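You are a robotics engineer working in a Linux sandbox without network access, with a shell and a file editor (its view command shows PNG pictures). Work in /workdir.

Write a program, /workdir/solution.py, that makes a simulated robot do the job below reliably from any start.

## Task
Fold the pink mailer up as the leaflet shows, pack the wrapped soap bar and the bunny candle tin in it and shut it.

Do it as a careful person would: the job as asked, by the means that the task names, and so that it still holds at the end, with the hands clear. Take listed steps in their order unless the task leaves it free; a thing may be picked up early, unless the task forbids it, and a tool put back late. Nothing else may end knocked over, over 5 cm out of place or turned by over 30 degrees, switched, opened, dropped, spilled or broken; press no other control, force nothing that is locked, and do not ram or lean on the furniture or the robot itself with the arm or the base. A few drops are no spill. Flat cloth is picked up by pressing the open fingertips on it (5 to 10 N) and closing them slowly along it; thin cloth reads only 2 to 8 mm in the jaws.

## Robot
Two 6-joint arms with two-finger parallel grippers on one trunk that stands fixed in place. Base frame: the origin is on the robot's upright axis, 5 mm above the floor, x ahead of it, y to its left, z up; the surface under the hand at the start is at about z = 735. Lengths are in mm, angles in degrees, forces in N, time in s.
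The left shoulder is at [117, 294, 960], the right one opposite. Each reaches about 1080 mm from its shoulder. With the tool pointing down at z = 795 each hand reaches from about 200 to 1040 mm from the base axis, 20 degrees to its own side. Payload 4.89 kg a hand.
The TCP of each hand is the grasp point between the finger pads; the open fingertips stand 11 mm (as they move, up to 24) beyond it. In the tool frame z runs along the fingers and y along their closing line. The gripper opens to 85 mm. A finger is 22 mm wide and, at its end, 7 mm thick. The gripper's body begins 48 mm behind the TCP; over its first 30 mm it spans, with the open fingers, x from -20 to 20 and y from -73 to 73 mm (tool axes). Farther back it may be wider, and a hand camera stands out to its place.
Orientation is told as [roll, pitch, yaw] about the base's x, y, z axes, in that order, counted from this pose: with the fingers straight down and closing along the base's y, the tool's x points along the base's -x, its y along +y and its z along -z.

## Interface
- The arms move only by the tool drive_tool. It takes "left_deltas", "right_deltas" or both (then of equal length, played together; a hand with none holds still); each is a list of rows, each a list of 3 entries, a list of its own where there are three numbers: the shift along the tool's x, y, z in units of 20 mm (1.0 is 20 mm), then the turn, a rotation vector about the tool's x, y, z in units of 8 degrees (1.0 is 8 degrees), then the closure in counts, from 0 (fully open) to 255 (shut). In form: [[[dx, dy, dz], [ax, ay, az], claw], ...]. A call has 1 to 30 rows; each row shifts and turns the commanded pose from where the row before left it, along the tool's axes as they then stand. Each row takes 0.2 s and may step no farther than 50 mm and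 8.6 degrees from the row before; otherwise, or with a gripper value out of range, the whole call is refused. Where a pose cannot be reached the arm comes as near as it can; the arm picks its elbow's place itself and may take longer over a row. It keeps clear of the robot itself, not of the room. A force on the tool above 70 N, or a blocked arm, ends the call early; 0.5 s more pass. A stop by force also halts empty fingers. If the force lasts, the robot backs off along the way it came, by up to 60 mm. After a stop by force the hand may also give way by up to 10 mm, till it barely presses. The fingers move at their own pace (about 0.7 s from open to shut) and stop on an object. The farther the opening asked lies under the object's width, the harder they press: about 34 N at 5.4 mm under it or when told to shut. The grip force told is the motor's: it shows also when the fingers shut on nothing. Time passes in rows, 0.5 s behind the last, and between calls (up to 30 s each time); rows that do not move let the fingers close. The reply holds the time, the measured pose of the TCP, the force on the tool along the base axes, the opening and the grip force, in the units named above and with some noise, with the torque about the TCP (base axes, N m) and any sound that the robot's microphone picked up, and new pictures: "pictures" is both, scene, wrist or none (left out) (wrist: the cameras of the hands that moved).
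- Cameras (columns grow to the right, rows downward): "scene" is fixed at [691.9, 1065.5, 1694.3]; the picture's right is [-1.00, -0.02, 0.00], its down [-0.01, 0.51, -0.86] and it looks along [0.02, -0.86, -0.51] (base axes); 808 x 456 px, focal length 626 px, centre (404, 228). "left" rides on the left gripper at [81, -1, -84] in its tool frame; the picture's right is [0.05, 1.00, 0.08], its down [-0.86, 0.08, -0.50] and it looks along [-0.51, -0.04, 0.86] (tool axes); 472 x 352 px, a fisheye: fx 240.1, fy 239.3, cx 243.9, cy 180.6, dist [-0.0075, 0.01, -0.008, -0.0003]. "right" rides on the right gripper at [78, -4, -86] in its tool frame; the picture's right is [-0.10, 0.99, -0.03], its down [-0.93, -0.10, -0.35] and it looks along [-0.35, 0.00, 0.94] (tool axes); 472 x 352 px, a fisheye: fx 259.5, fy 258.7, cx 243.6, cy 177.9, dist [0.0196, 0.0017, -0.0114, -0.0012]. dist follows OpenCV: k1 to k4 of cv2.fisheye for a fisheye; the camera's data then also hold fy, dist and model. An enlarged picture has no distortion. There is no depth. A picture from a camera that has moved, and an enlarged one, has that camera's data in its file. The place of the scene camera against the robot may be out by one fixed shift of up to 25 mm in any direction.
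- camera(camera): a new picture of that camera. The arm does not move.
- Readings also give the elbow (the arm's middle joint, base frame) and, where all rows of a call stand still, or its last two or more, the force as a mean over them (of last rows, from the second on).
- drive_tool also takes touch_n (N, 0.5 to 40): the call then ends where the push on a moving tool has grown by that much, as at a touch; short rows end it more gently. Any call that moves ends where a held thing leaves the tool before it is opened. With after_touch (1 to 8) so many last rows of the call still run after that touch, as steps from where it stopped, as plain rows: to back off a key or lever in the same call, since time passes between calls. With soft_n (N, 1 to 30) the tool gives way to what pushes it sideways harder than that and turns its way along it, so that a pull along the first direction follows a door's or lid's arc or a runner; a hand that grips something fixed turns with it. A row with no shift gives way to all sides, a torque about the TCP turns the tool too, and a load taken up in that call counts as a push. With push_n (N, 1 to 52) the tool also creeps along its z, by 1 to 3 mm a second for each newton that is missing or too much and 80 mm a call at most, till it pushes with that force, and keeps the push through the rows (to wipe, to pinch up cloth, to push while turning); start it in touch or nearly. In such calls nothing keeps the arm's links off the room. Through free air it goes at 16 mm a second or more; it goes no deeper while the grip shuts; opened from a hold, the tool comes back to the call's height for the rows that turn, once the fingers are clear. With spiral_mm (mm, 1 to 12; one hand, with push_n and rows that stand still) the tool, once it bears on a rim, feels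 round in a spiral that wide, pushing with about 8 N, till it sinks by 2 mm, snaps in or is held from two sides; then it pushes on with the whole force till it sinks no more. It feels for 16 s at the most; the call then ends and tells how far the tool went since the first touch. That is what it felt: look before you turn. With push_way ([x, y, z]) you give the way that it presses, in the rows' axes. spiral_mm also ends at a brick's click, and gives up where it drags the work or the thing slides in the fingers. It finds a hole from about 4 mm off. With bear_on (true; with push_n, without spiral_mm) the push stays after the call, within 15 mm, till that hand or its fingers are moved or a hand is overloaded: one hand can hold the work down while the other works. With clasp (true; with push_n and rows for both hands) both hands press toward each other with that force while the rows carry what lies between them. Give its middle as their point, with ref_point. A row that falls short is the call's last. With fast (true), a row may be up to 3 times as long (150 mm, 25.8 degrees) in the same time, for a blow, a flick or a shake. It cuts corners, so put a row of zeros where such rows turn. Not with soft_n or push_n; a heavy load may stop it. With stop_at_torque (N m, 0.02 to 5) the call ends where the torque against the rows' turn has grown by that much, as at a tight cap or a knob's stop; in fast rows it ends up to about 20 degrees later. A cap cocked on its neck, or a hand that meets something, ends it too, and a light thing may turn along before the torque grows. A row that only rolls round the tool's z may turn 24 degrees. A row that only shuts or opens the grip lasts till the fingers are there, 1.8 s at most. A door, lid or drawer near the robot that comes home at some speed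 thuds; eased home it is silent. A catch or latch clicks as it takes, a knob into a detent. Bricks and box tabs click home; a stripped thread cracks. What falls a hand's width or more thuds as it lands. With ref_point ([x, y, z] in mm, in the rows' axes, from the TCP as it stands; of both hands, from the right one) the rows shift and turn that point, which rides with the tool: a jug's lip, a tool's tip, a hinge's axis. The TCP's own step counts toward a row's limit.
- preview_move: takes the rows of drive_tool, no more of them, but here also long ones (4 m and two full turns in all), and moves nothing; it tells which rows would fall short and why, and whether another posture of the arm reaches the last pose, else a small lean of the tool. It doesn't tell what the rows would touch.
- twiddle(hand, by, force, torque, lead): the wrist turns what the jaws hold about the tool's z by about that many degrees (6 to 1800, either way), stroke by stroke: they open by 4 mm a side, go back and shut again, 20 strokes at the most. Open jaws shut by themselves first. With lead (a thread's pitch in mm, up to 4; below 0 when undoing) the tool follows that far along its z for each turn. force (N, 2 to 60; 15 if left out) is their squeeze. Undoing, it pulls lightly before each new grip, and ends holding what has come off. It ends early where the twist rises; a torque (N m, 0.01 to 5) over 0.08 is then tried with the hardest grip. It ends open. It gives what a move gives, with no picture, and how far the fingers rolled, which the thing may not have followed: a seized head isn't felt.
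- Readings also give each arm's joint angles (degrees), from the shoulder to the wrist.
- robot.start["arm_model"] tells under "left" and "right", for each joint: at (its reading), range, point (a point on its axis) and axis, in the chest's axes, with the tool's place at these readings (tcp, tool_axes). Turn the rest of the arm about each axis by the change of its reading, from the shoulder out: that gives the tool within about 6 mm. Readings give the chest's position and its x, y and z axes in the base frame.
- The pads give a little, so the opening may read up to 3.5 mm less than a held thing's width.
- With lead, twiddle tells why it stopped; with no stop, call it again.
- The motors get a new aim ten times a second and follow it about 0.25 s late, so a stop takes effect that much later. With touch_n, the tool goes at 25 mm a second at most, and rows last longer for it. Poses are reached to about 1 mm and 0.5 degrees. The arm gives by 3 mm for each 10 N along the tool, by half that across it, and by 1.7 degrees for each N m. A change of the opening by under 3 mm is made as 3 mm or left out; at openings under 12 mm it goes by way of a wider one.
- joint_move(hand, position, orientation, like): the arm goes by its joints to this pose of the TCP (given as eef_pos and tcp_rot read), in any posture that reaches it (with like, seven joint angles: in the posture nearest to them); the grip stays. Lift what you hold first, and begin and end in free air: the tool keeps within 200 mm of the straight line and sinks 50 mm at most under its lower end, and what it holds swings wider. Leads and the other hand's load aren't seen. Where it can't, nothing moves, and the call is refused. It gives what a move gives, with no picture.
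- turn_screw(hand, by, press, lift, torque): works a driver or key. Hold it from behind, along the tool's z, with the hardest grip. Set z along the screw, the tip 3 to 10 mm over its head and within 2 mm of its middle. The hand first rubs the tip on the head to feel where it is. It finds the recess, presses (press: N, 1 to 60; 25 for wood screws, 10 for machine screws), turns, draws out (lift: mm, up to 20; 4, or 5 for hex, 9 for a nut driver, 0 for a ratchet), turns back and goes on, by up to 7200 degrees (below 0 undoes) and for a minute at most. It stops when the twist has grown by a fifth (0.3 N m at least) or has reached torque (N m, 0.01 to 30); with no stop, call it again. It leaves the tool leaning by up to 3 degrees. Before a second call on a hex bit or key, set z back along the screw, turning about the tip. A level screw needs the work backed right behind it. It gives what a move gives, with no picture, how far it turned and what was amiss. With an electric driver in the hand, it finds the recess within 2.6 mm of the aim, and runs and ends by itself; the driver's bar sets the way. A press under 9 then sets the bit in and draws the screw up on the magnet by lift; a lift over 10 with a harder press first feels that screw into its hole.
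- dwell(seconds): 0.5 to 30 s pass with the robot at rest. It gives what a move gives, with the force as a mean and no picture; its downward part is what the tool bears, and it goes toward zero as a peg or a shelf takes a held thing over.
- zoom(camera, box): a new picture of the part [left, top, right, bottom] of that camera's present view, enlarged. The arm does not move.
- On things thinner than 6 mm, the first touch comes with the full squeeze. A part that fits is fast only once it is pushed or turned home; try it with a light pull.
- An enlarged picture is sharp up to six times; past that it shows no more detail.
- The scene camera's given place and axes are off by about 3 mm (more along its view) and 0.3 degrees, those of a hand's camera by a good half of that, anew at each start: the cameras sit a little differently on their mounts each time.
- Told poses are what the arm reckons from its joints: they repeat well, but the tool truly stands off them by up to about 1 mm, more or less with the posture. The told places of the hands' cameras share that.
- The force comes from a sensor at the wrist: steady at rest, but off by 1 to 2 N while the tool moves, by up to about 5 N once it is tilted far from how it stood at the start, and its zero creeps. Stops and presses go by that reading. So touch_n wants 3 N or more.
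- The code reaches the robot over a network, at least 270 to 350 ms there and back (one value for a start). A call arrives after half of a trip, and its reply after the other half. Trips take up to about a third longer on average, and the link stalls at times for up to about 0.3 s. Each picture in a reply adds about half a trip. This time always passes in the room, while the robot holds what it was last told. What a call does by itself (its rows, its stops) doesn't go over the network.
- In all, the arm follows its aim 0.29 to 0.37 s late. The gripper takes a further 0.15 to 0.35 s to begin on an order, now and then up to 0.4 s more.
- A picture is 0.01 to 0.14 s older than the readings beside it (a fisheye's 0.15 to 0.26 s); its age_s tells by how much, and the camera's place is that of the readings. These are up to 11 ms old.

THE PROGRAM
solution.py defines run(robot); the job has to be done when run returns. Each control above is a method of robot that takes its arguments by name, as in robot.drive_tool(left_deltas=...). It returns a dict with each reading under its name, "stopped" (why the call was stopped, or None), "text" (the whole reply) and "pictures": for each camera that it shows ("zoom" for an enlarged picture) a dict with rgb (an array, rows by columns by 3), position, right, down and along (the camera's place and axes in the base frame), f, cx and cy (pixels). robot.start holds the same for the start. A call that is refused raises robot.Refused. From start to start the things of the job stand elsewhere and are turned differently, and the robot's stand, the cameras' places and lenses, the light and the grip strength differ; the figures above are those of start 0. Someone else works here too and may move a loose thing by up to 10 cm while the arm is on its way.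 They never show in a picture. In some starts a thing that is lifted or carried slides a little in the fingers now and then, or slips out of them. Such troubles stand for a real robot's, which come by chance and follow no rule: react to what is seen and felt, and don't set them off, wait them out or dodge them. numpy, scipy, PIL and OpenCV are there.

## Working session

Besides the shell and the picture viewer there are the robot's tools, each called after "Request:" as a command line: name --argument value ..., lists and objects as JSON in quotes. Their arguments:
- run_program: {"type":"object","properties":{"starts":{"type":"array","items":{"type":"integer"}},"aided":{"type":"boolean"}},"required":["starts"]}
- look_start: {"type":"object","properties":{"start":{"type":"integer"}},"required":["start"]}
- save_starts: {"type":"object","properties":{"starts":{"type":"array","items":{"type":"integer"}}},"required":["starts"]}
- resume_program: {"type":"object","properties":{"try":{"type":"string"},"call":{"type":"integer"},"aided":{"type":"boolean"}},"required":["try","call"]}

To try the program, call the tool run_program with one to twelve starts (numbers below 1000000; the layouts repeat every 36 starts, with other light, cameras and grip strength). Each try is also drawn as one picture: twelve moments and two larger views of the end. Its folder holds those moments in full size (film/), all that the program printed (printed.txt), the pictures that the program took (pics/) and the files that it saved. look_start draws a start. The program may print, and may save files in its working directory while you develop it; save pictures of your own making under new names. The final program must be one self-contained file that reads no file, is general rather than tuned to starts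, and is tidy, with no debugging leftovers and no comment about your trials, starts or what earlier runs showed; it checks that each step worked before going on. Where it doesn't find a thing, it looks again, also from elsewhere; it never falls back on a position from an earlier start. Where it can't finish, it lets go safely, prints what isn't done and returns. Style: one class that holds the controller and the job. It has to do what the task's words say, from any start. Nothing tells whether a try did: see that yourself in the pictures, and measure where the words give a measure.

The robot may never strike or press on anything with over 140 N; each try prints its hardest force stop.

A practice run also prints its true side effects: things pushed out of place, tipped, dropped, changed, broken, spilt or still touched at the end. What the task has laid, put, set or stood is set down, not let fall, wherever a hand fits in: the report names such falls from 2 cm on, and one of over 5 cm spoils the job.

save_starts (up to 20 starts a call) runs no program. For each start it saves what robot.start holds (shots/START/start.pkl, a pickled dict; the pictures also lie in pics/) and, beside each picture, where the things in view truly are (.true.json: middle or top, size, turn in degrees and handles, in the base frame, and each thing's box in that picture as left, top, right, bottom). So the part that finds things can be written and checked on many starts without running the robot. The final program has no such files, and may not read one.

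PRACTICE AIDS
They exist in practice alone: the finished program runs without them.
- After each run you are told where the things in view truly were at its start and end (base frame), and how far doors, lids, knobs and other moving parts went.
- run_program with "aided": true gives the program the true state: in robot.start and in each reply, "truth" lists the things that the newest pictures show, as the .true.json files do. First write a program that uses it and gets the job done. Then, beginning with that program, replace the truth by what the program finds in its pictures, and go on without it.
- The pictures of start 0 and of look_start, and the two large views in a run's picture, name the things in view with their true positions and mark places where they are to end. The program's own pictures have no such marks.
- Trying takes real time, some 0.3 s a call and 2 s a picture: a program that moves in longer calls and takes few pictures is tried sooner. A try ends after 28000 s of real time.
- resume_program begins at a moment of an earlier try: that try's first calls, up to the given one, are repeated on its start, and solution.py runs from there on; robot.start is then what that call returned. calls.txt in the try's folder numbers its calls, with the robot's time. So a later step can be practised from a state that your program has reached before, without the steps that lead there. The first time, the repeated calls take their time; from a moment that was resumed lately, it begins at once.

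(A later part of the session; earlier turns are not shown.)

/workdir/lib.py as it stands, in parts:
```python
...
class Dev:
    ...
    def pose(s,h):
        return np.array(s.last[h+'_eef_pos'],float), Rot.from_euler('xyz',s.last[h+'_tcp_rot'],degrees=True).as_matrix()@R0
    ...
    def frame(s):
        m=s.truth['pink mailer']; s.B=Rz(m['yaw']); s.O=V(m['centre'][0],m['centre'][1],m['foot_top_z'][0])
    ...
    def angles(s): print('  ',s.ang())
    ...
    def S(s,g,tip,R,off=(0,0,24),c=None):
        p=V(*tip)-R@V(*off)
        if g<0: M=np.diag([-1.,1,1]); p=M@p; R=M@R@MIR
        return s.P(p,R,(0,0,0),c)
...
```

View /workdir/v/a.png

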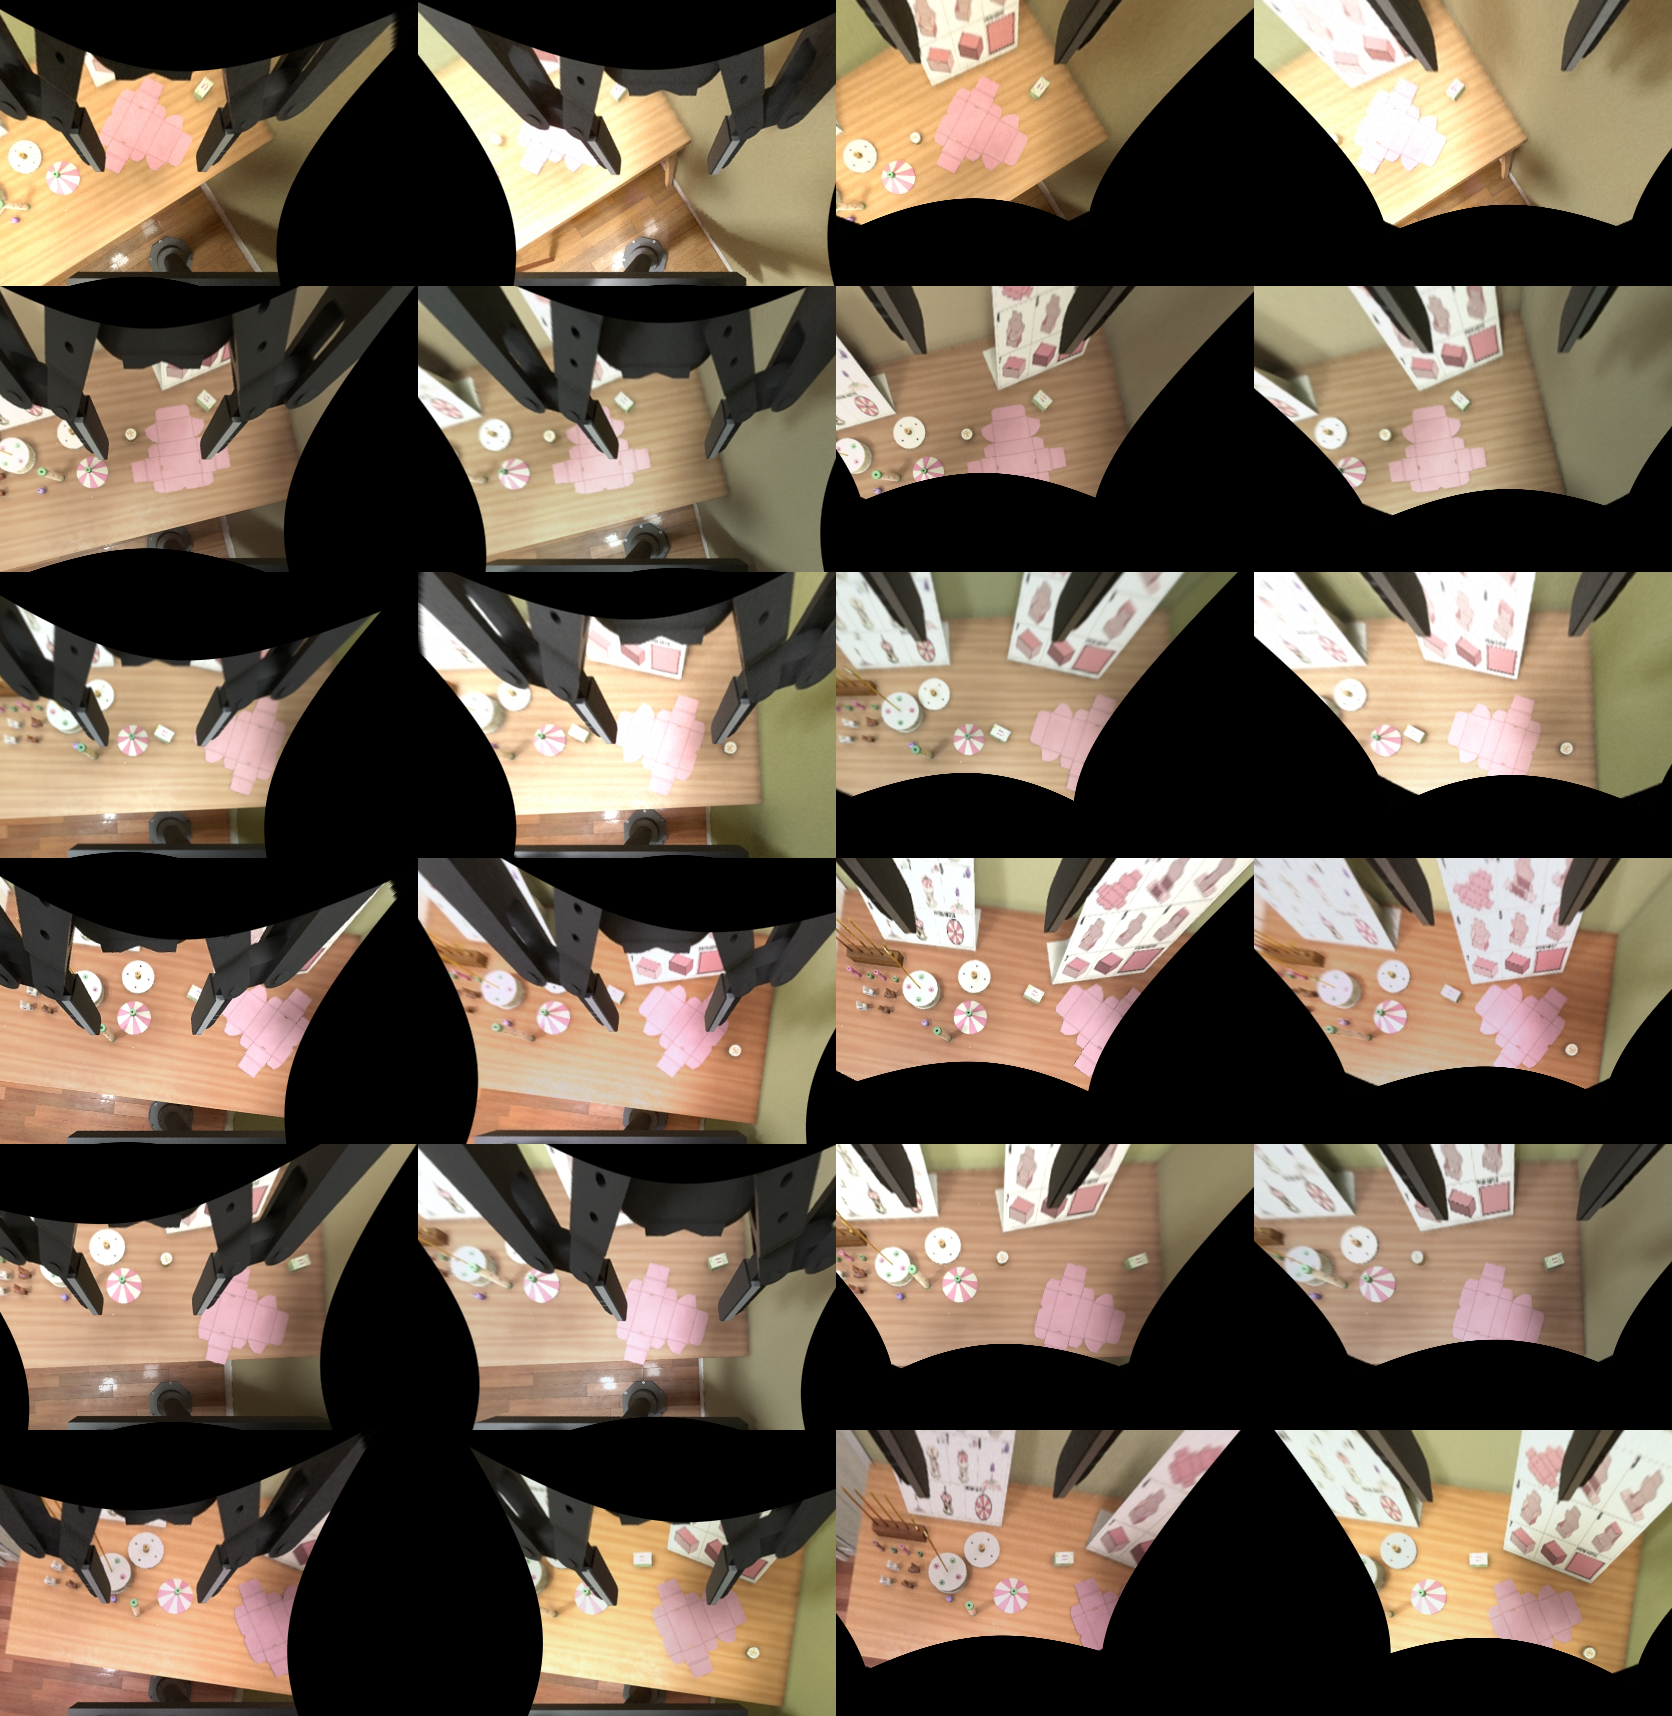

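```bash
cd /workdir && mkdir -p src
cat > src/a_geometry.py <<'E'
"""Fold the pink mailer, pack the soap bar and the candle tin in it, and shut it.

Lengths are in mm and angles in degrees. A hand is named by its side g: +1 right, -1 left.
The mailer's frame has its origin under the middle of the base, X to the right and Y toward the lid.
A pose is (position, rotation) of the TCP, with the jaws' opening as an optional third entry.
"""
import cv2
import numpy as np
from scipy import ndimage
from scipy.optimize import least_squares
from scipy.spatial.transform import Rotation

HANDS = (1, -1)
NAME = {1: "right", -1: "left"}


# ---------------------------------------------------------------- geometry

def vec(*a):
    return np.array(a, float)


def sin(a):
    return np.sin(np.radians(a))


def cos(a):
    return np.cos(np.radians(a))


def norm(v):
    return np.linalg.norm(v, axis=-1)


def wrap(a):
    return (a + 180) % 360 - 180


def turn(x=0.0, y=0.0, z=0.0):
    """Rotation matrix of a rotation vector."""
    return cv2.Rodrigues(np.radians([x, y, z]))[0]


def turn_between(A, B):
    """Rotation vector that leads from A to B, in A's axes."""
    return Rotation.from_matrix(A.T @ B).as_rotvec(degrees=True)


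UP = vec(0, 0, 1)
FLIP_X = np.diag([-1.0, 1, 1])
FLIP_Y = np.diag([1.0, -1, 1])


def aim(camera, x=0.0, y=0.0):
    """Fingers down with the camera at this azimuth, the wrist then leaning toward +x and +y."""
    return turn(-y, x) @ turn(z=camera) @ np.diag([1.0, -1, -1])


def unaim(R):
    """The arguments of aim that give R."""
    back = -R[:, 2]
    lean = back[:2] / np.sinc(np.arccos(np.clip(back[2], -1, 1)) / np.pi)
    x, y = np.degrees(lean)
    side = turn(y, -x) @ R[:, 0]
    return vec(np.degrees(np.arctan2(side[1], side[0])), x, y)


def shifted(pose, x=0.0, y=0.0, z=0.0):
    return (pose[0] + vec(x, y, z), *pose[1:])


def placed(frame, pose, g=1):
    """Base-frame pose of a pose given in frame (x, y, z, yaw); mirrored in X for g = -1."""
    p, R = np.asarray(pose[0], float), pose[1]
    if g < 0:
        p, R = p @ FLIP_X, FLIP_X @ R @ FLIP_Y
    B = turn(z=frame[3])
    return (frame[:3] + p @ B.T, B @ R, *pose[2:])


def stacked(poses):
    return np.array([q[0] for q in poses], float), np.array([q[1] for q in poses])


# ---------------------------------------------------------------- the arms

ARM_ROOT = vec(60, 420, 960)
UPPER_ARM, FOREARM, WRIST_ASIDE, WRIST_BACK, TOOL = 425, 392, 134, 100, 242
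JOINT_RANGE = np.array([[-170, 170], [-95, 112], [-90, 164], [-66, 273], [15, 165], [-175, 175]])
HAND_BALLS = np.array([(0, 0, -18, 28), (0, 35, -58, 30), (0, -35, -58, 30), (82, 0, -100, 26),
                       (45, 0, -118, 22), (-42, 0, -102, 27), (0, 0, -105, 44), (0, 0, -150, 44),
                       (0, 0, -195, 46), (0, 0, -242, 50), (0, 0, -275, 46)], float)
BALL_RADII = np.r_[HAND_BALLS[:, 3], 55, 50, 62, 48, 48, 52, 75, 75]


def posture(g, p, R):
    """For arrays of tool poses: joint angles, spare reach and the centres of balls that cover the arm."""
    balls = p[:, None] + HAND_BALLS[:, :3] @ R.transpose(0, 2, 1)
    if g > 0:
        p, R = p @ FLIP_Y, FLIP_Y @ R @ FLIP_Y
    z = R[:, :, 2]
    wrist3 = p - TOOL * z - ARM_ROOT
    swing = np.arctan2(wrist3[:, 1], wrist3[:, 0]) + np.arcsin(np.minimum(1, WRIST_ASIDE / norm(wrist3[:, :2])))
    ahead = np.column_stack([np.cos(swing), np.sin(swing), 0 * swing])
    aside = np.cross(UP, ahead)
    link = np.cross(z, aside)
    link /= norm(link)[:, None]
    wrist2 = wrist3 - WRIST_BACK * link
    wrist1 = wrist2 + WRIST_ASIDE * aside
    span = norm(wrist1)
    bend = np.arccos(np.clip((span ** 2 - UPPER_ARM ** 2 - FOREARM ** 2) / (2 * UPPER_ARM * FOREARM), -1, 1))
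    pitch = (np.arctan2((wrist1 * ahead).sum(1), wrist1[:, 2])
             - np.arctan2(FOREARM * np.sin(bend), UPPER_ARM + FOREARM * np.cos(bend)))
    joints = np.column_stack([
        -swing, pitch, bend, pitch + bend + np.arctan2(link[:, 2], (link * ahead).sum(1)),
        np.arccos(np.clip(-(z * aside).sum(1), -1, 1)),
        np.arctan2(-(link * R[:, :, 1]).sum(1), -(link * R[:, :, 0]).sum(1))])
    elbow = UPPER_ARM * (ahead * np.sin(pitch)[:, None] + UP * np.cos(pitch)[:, None])
    forearm = [wrist1 + k * (elbow - wrist1) for k in (0, 0.25, 0.5, 0.75, 1)]
    links = ARM_ROOT + np.stack([wrist2, (wrist1 + wrist2) / 2, *forearm, elbow - WRIST_ASIDE * aside], 1)
    if g > 0:
        links = links @ FLIP_Y
    return np.degrees(joints), UPPER_ARM + FOREARM - span, np.concatenate([balls, links], 1)


def arm_gap(a, b):
    """Least gap between two arms, given by the centres of their balls."""
    gaps = norm(a[..., :, None, :] - b[..., None, :, :]) - BALL_RADII[:, None] - BALL_RADII
    return gaps.min((-1, -2))


def sweep(g, start, end, n=12):
    """Poses on the straight way from start to end, rolling the way that the last joint's range allows."""
    a, b = unaim(start[1]), unaim(end[1])
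    ways = [[(start[0] + k * (end[0] - start[0]), aim(*(a + k * (b + vec(extra, 0, 0) - a))), *end[2:])
             for k in np.linspace(0, 1, n + 1)] for extra in (0, 360, -360)]
    return min(ways, key=lambda way: np.abs(np.diff(posture(g, *stacked(way))[0][:, 5])).sum())[1:]


def tip_length(opening):
    """How far the fingertips stand beyond the TCP."""
    return np.sqrt(57.2 ** 2 - (opening / 2 - 5.5) ** 2) - 33


def touching(point, way, R, opening=0, fingers=(-1, 1)):
    """Pose in which the part of the fingertips that leads along way is at point."""
    corners = np.array([(sx * x, sy * (opening / 2 + y), tip_length(opening) - z)
                        for sx in (-1, 1) for sy in fingers
                        for x, y, z in ((11, 0, 0), (11, 6.3, 0), (7.5, 12, 6))]) @ R.T
    lead = corners @ way
    weight = np.exp((lead - lead.max()) / 1.5)
    middle = weight @ corners / weight.sum()
    return point - middle - way * (lead.max() - middle @ way), R, opening


def tip_at(point, R, edge=0):
    """Pose with the middle of the shut fingertips, or their edge toward +-x of the tool, at point."""
    return vec(*point) - R @ vec(11 * edge, 0, 24), R, 0


E
cat > src/b_model.py <<'E'
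# ---------------------------------------------------------------- the mailer

CARD = 2.8
HALF_WIDTH, HALF_DEPTH, WALL, LID = 93.2, 51.5, 63.0, 99.5
BLANK_MIDDLE = vec(0, 50, 0)


def make_panels():
    """name: (parent, point on the hinge, hinge axis, outline in the flat blank)."""
    def whole(half):
        return np.array(half + [(-x, y) for x, y in half[::-1]], float)

    panels = {
        "base": (None, None, None, whole([(93.2, -51.5), (93.2, 51.5)])),
        "front": ("base", (0, -51.5), (-1, 0), whole([(5, -105), (10.5, -114.3), (90.6, -114.3), (90.6, -51.5)])),
        "back": ("base", (0, 51.5), (1, 0), whole([(90.6, 51.5), (90.6, 114.5)])),
        "lid": ("back", (0, 114.5), (1, 0), whole([(82.6, 114.5), (82.6, 214)])),
        "tuck": ("lid", (0, 214), (1, 0),
                 whole([(77.5, 214), (77.5, 249), (75.8, 257.2), (71, 264.4), (64, 269.1), (55.5, 270.8)]))}
    ear = np.array([(89.9, 54.8), (133.5, 54.8), (137.4, 58.7), (137.4, 96.5), (112.5, 111), (89.9, 112.5)])
    for g in HANDS:
        for name, parent, hinge, outline in (
                ("front ear", "front", 89.9, ear * (1, -1)),
                ("back ear", "back", 89.9, ear),
                ("outer", "base", 93.2, [(93.2, -53), (156.3, -53), (156.3, 53), (93.2, 53)]),
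                ("rim", ("outer", g), 156.3, [(156.3, -48.8), (163.2, -48.5), (163.2, 48.5), (156.3, 48.8)]),
                ("inner", ("rim", g), 163.2, [(163.2, -48.5), (224, -45.7), (224, -9.5), (227, -8), (227, 8),
                                              (224, 9.5), (224, 45.7), (163.2, 48.5)]),
                ("wing", "lid", 82, [(82, 117.3), (91, 118.3), (100, 122), (109, 128), (118, 136), (127, 147),
                                     (136, 159.3), (136, 188.5), (82, 207.7)])):
            panels[name, g] = (parent, (g * hinge, 0), (0, -g), np.array(outline) * (g, 1))
    return panels


PANELS = make_panels()


def make_edge_samples():
    """Points along both faces' outlines: their panel's index, their place and the outline's direction."""
    samples = []
    for index, (_, _, _, outline) in enumerate(PANELS.values()):
        for a, b in zip(outline, np.roll(outline, -1, 0)):
            n = int(norm(b - a) / 6)
            samples += [(index, *(a + (b - a) * (i + 0.5) / n), z, *((b - a) / norm(b - a)), 0)
                        for i in range(n) for z in (-CARD / 2, CARD / 2)]
    samples = np.array(samples)
    return samples[:, 0].astype(int), samples[:, 1:4], samples[:, 4:]


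EDGE_PANEL, EDGE_POINT, EDGE_WAY = make_edge_samples()


def panel_frames(frame, folds):
    """name: (rotation, shift) that take a flat panel to its place, for these fold angles."""
    frames = {"base": (turn(z=frame[3]), frame[:3] + UP * CARD / 2)}
    for name, (parent, hinge, axis, _) in PANELS.items():
        if parent:
            R, t = frames[parent]
            Q, h = turn(*(vec(*axis) * folds.get(name, 0))), vec(*hinge, 0)
            frames[name] = (R @ Q, t + R @ (h - Q @ h))
    return frames


def folded(frame, folds, panel, points):
    """Places of points of the flat blank that lie on the panels with these indices."""
    R, t = (np.array(part)[panel] for part in zip(*panel_frames(frame, folds).values()))
    return np.einsum("nij,nj->ni", R, points) + t


def silhouette(frame, folds, to_pixels, shape):
    """Mask of the mailer in a picture of this shape."""
    mask = np.zeros(shape[:2], np.uint8)
    for name, (R, t) in panel_frames(frame, folds).items():
        corners = PANELS[name][3]
        steps = np.linspace(0, 1, 4, endpoint=False)[:, None]
        ring = (corners[:, None] + steps * (np.roll(corners, -1, 0) - corners)[:, None]).reshape(-1, 2)
        for z in np.linspace(-CARD / 2, CARD / 2, 4):
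            pixels = to_pixels(ring @ R[:, :2].T + t + z * R[:, 2])
            cv2.fillPoly(mask, [np.round(pixels * 16).astype(np.int32)], 1, shift=4)
    return mask


# ---------------------------------------------------------------- pictures

def project(view, points, mount=np.zeros(6)):
    """Pixels of base-frame points; mount corrects the camera's place and turn, in its own axes."""
    axes = np.column_stack([view["right"], view["down"], view["along"]])
    x, y, z = np.moveaxis(((points - view["position"]) @ axes - mount[:3]) @ turn(*mount[3:]), -1, 0)
    if view.get("model") == "fisheye":
        r = np.hypot(x, y) + 1e-9
        angle = np.minimum(np.arctan2(r, z), 1.4)
        scale = angle * np.polyval([*view["dist"][::-1], 1], angle ** 2) / r
    else:
        scale = 1 / np.maximum(z, 1)
    return np.stack([view["cx"] + view["f"] * scale * x,
                     view["cy"] + view.get("fy", view["f"]) * scale * y], -1)


def sample(image, pixels):
    """Values of a float image at an array (rows, columns, 2) of pixels; NaN outside it."""
    return cv2.remap(image, pixels.astype(np.float32), None, cv2.INTER_LINEAR, borderValue=(np.nan,) * 4)


def make_view(picture, g):
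    """Adds to a picture its log colours and its paleness: 0 on the wood, 1 on card and paper, NaN on dark."""
    rgb = cv2.GaussianBlur(picture["rgb"].astype(np.float32), (0, 0), 0.7)
    colour = np.log(rgb + 6)
    red = rgb[..., 0]
    dark = ndimage.binary_opening(red < 0.36 * np.percentile(red, 70), np.ones((4, 4)))
    colour[ndimage.binary_dilation(dark, iterations=4)] = np.nan
    yellow = colour[..., 1] - colour[..., 2]
    card = min(np.nanpercentile(yellow, 2), 0.08)
    wood = np.median(yellow[yellow > card + 0.13])
    return dict(picture, hand=g, colour=colour, pale=(wood - yellow) / (wood - card))


def plane_grid(middle, half, step):
    """Level grid of points round middle: rows go along y and columns along x."""
    x, y = np.meshgrid(*(np.arange(-h, h + 0.1, step) for h in np.broadcast_to(half, 2)))
    return np.asarray(middle, float) + np.dstack([x, y, 0 * x])


def mean_of_known(layers, fill):
    """Mean over the first axis of what is not NaN."""
    count = np.isfinite(layers).sum(0)
    return np.where(count, np.nansum(layers, 0) / np.maximum(count, 1), fill).astype(np.float32)


E
cat > t.py <<'E'
import pickle
exec(open('src/a_geometry.py').read()+open('src/b_model.py').read())
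ims=[]
for s in (1,4,5,6,10,13,17,19,22,28,29,31):
    P,T=pickle.load(open(f'runs/033_start{s}/survey.pkl','rb')); z=T['pink mailer']['foot_top_z'][0]
    W=[make_view(p,(-1,1)[i%2]) for i,p in enumerate(P)]
    G=plane_grid((700,-50,z),(520,900),4)
    L=np.array([np.clip(sample(v['pale'],project(v,G)),0,1) for v in W])
    a=mean_of_known(L,.5); b=np.nan_to_num(np.fmin.reduce(L),nan=.5)
    ims.append(np.hstack([x.T[::-1,::-1] for x in (a,b)]))
cv2.imwrite('v/a.png',255*np.vstack([np.hstack(ims[i:i+2]) for i in range(0,12,2)]))
E
python3 t.py
```

```text
[ WARN:0@1.945] global loadsave.cpp:1063 imwrite_ Unsupported depth image for selected encoder is fallbacked to CV_8U.
```

View /workdir/v/a.png

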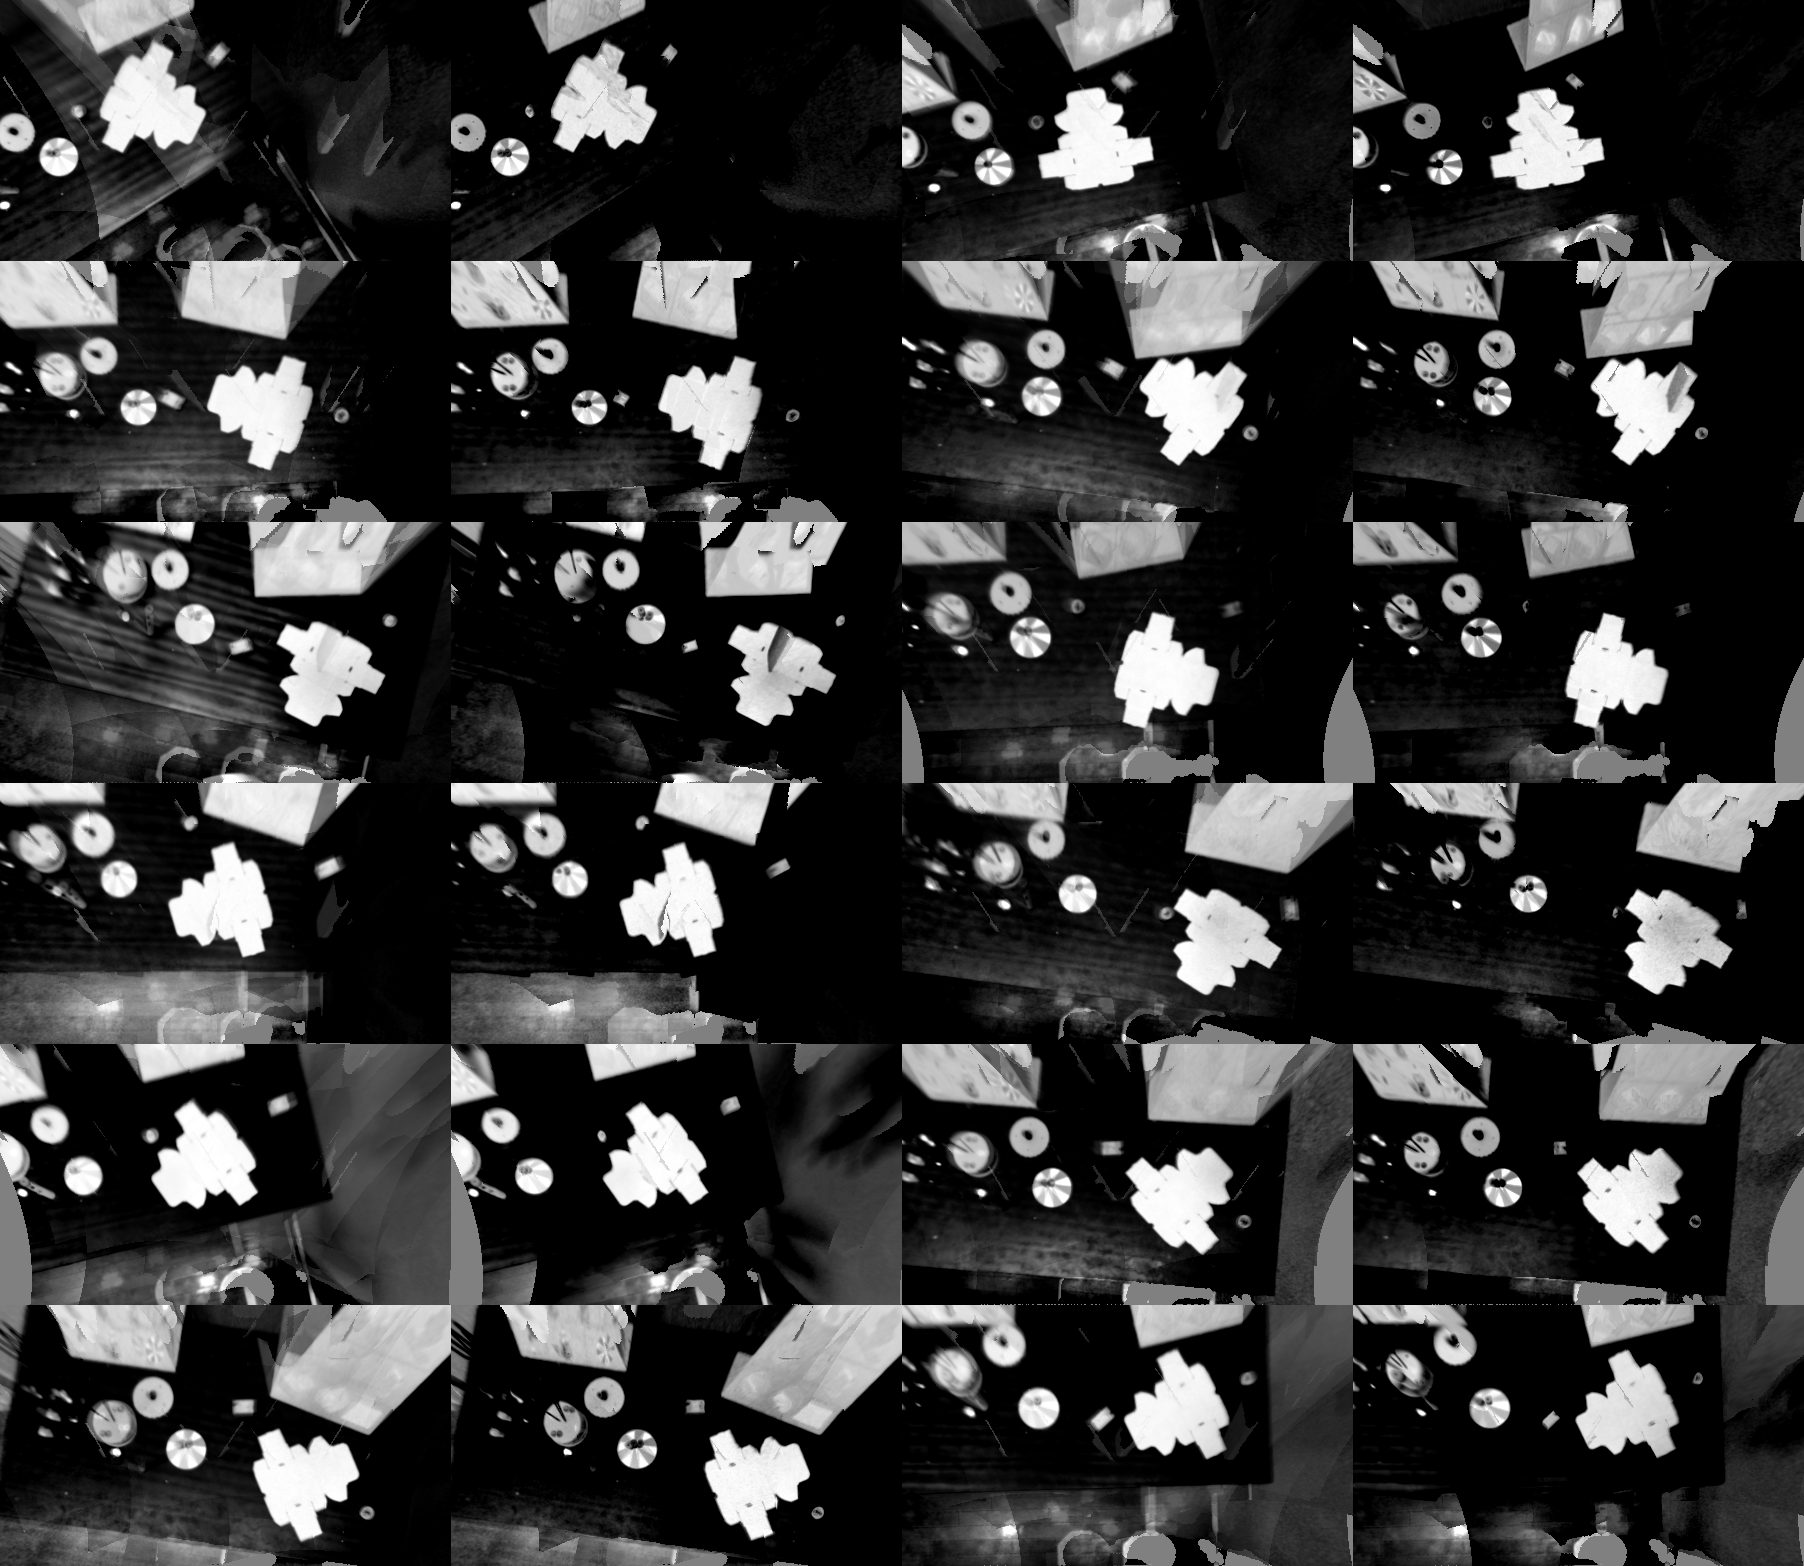

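```bash
cd /workdir && python3 - <<'E'
s=open('src/b_model.py').read()
a=s.index('def make_view'); b=s.index('def plane_grid')
s=s[:a]+'''def make_view(picture, g, pose):
    """Adds to a hand's picture its log colours and its paleness, 0 on wood and 1 on card; NaN on the robot."""
    rgb = cv2.GaussianBlur(picture["rgb"].astype(np.float32), (0, 0), 0.7)
    red = rgb[..., 0]
    hidden = ndimage.binary_opening(red < 0.33 * np.percentile(red, 70), np.ones((4, 4))).astype(np.uint8)
    p, R, opening = pose
    for side in (-1, 1):
        finger = np.array([(x, side * (opening / 2 + y), tip_length(opening) - z)
                           for x in (-12, 12) for y, z in ((-1, -1), (9, -1), (14, 7), (32, 50), (-1, 50))])
        cv2.fillConvexPoly(hidden, cv2.convexHull(project(picture, p + finger @ R.T).astype(np.int32)), 1)
    colour = np.log(rgb + 6)
    colour[ndimage.binary_dilation(hidden, iterations=4)] = np.nan
    yellow = colour[..., 1] - colour[..., 2]
    card = min(np.nanpercentile(yellow, 2), 0.08)
    wood = np.median(np.append(yellow[yellow > card + 0.13], card + 0.25))
    return dict(picture, hand=g, colour=colour, pale=((wood - yellow) / (wood - card)).astype(np.float32))


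'''+s[b:]+'''def match_edges(view, mount, frame, folds, reach):
    """Pairs the mailer's predicted outline with the card's edge in the picture, up to reach mm away.

    Returns the indices of the edge samples that found a partner, the partners' pixels, the outward
    normals scaled to mm a pixel, and how many samples should have been in sight.
    """
    points = folded(frame, folds, EDGE_PANEL, EDGE_POINT)
    pixels = project(view, points, mount)
    way = project(view, folded(frame, folds, EDGE_PANEL, EDGE_POINT + EDGE_WAY), mount) - pixels
    normal = way[:, ::-1] * (1, -1) / (norm(way)[:, None] + 1e-9)
    mask = silhouette(frame, folds, lambda q: 4 * project(view, q, mount), 4 * np.array(view["pale"].shape))
    cover = sample(mask.astype(np.float32), 4 * (pixels[:, None] + vec(-4, -0.5, 0.5, 4)[:, None] * normal[:, None]))
    ahead = (cover[:, 2] + cover[:, 3] < 0.5) & (cover[:, 0] > 0.5)
    behind = (cover[:, 0] + cover[:, 1] < 0.5) & (cover[:, 3] > 0.5)
    normal[behind] *= -1
    index = np.flatnonzero(ahead | behind)
    if not len(index):
        return index, pixels[:0], normal[:0], 0
    pixels, normal = pixels[index], normal[index]
    scale = norm(points[index] - view["position"]) / view["f"]
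    along = np.arange(-40, 40.1, 0.5)
    profile = sample(view["pale"], pixels[:, None] + along[:, None] * normal[:, None])
    kernel = np.r_[np.ones(7), 0, -np.ones(7)] / 7
    step = ndimage.correlate1d(np.clip(profile, -0.1, 1.1), kernel, axis=1)
    in_sight = np.isfinite(step[:, len(along) // 2])
    away = np.abs(along) * scale[:, None] / (reach + 1.5 * scale[:, None])
    step = np.nan_to_num(step) * (away < 1) * (1 - 0.3 * away)
    best = np.clip(step.argmax(1), 8, len(along) - 9)
    found = in_sight & (step.max(1) > 0.25)
    near = np.take_along_axis(profile, best[:, None] + np.arange(-8, 9), 1)
    inside, outside = near[:, :4].mean(1, keepdims=True), near[:, -4:].mean(1, keepdims=True)
    share = np.clip((near[:, 4:-4] - outside) / np.maximum(inside - outside, 0.1), 0.15, 0.85)
    offset = along[best] + (share - 0.5).sum(1) * 0.5 / 0.7
    found &= np.isfinite(offset)
    partners = pixels + offset[:, None] * normal
    return index[found], partners[found], (normal * scale[:, None])[found], in_sight.sum()


def standing_out(colours, window):
    """How much whiter than the table round it each cell of a grid of log colours is."""
    white = colours @ vec(-1, 1, 0.6)
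    known = np.isfinite(white)
    if not known.any():
        return white
    nearest = ndimage.distance_transform_edt(~known, return_distances=False, return_indices=True)
    level = np.median(white[known])
    coded = np.clip((white[tuple(nearest)] - level) * 100 + 128, 0, 255).astype(np.uint8)
    return white - level - (cv2.medianBlur(coded, window) - 128.0) / 100


'''
open('src/b_model.py','w').write(s)
E
cat > t.py <<'E'
import pickle
exec(open('src/a_geometry.py').read()+open('src/b_model.py').read())
def load(s):
    P,T=pickle.load(open(f'runs/033_start{s}/survey.pkl','rb')); S=pickle.load(open(f'shots/{s}/start.pkl','rb'))
    poses=[(vec(*S[h+'_eef_pos']),aim(180),85) for h in ('left','right')]+[(vec(x,y,1170),aim(180,t),85) for t,x in ((14,450),(-16,560)) for y in (220,-220)]
    return [make_view(p,(-1,1)[i%2],poses[i]) for i,p in enumerate(P)],T
SS=(1,4,5,6,10,13,17,19,22,28,29,31)
if __name__=='__main__':
  ims=[]
  for s in SS:
    W,T=load(s); z=T['pink mailer']['foot_top_z'][0]
    G=plane_grid((700,-50,z+19),(520,900),4)
    a=mean_of_known([standing_out(sample(v['colour'],project(v,G)),61) for v in W],0)*2
    G[...,2]=z; L=[]
    for v in W:
        C=cv2.GaussianBlur(sample(v['colour'],project(v,G))@np.float32([[.33,2,0],[.33,-2,1.5],[.33,0,-1.5]]),(7,7),1.2)
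        gy,gx=np.gradient(C,axis=(0,1)); L.append(np.minimum(norm(np.hypot(gx,gy)),0.04)*25)
    b=mean_of_known(L,0)
    ims.append(np.hstack([x.T[::-1,::-1] for x in (a,b)]))
  cv2.imwrite('v/a.png',(255*np.clip(np.vstack([np.hstack(ims[i:i+2]) for i in range(0,12,2)]),0,1)).astype(np.uint8))
E
python3 t.py
```

```text
(no output)
```

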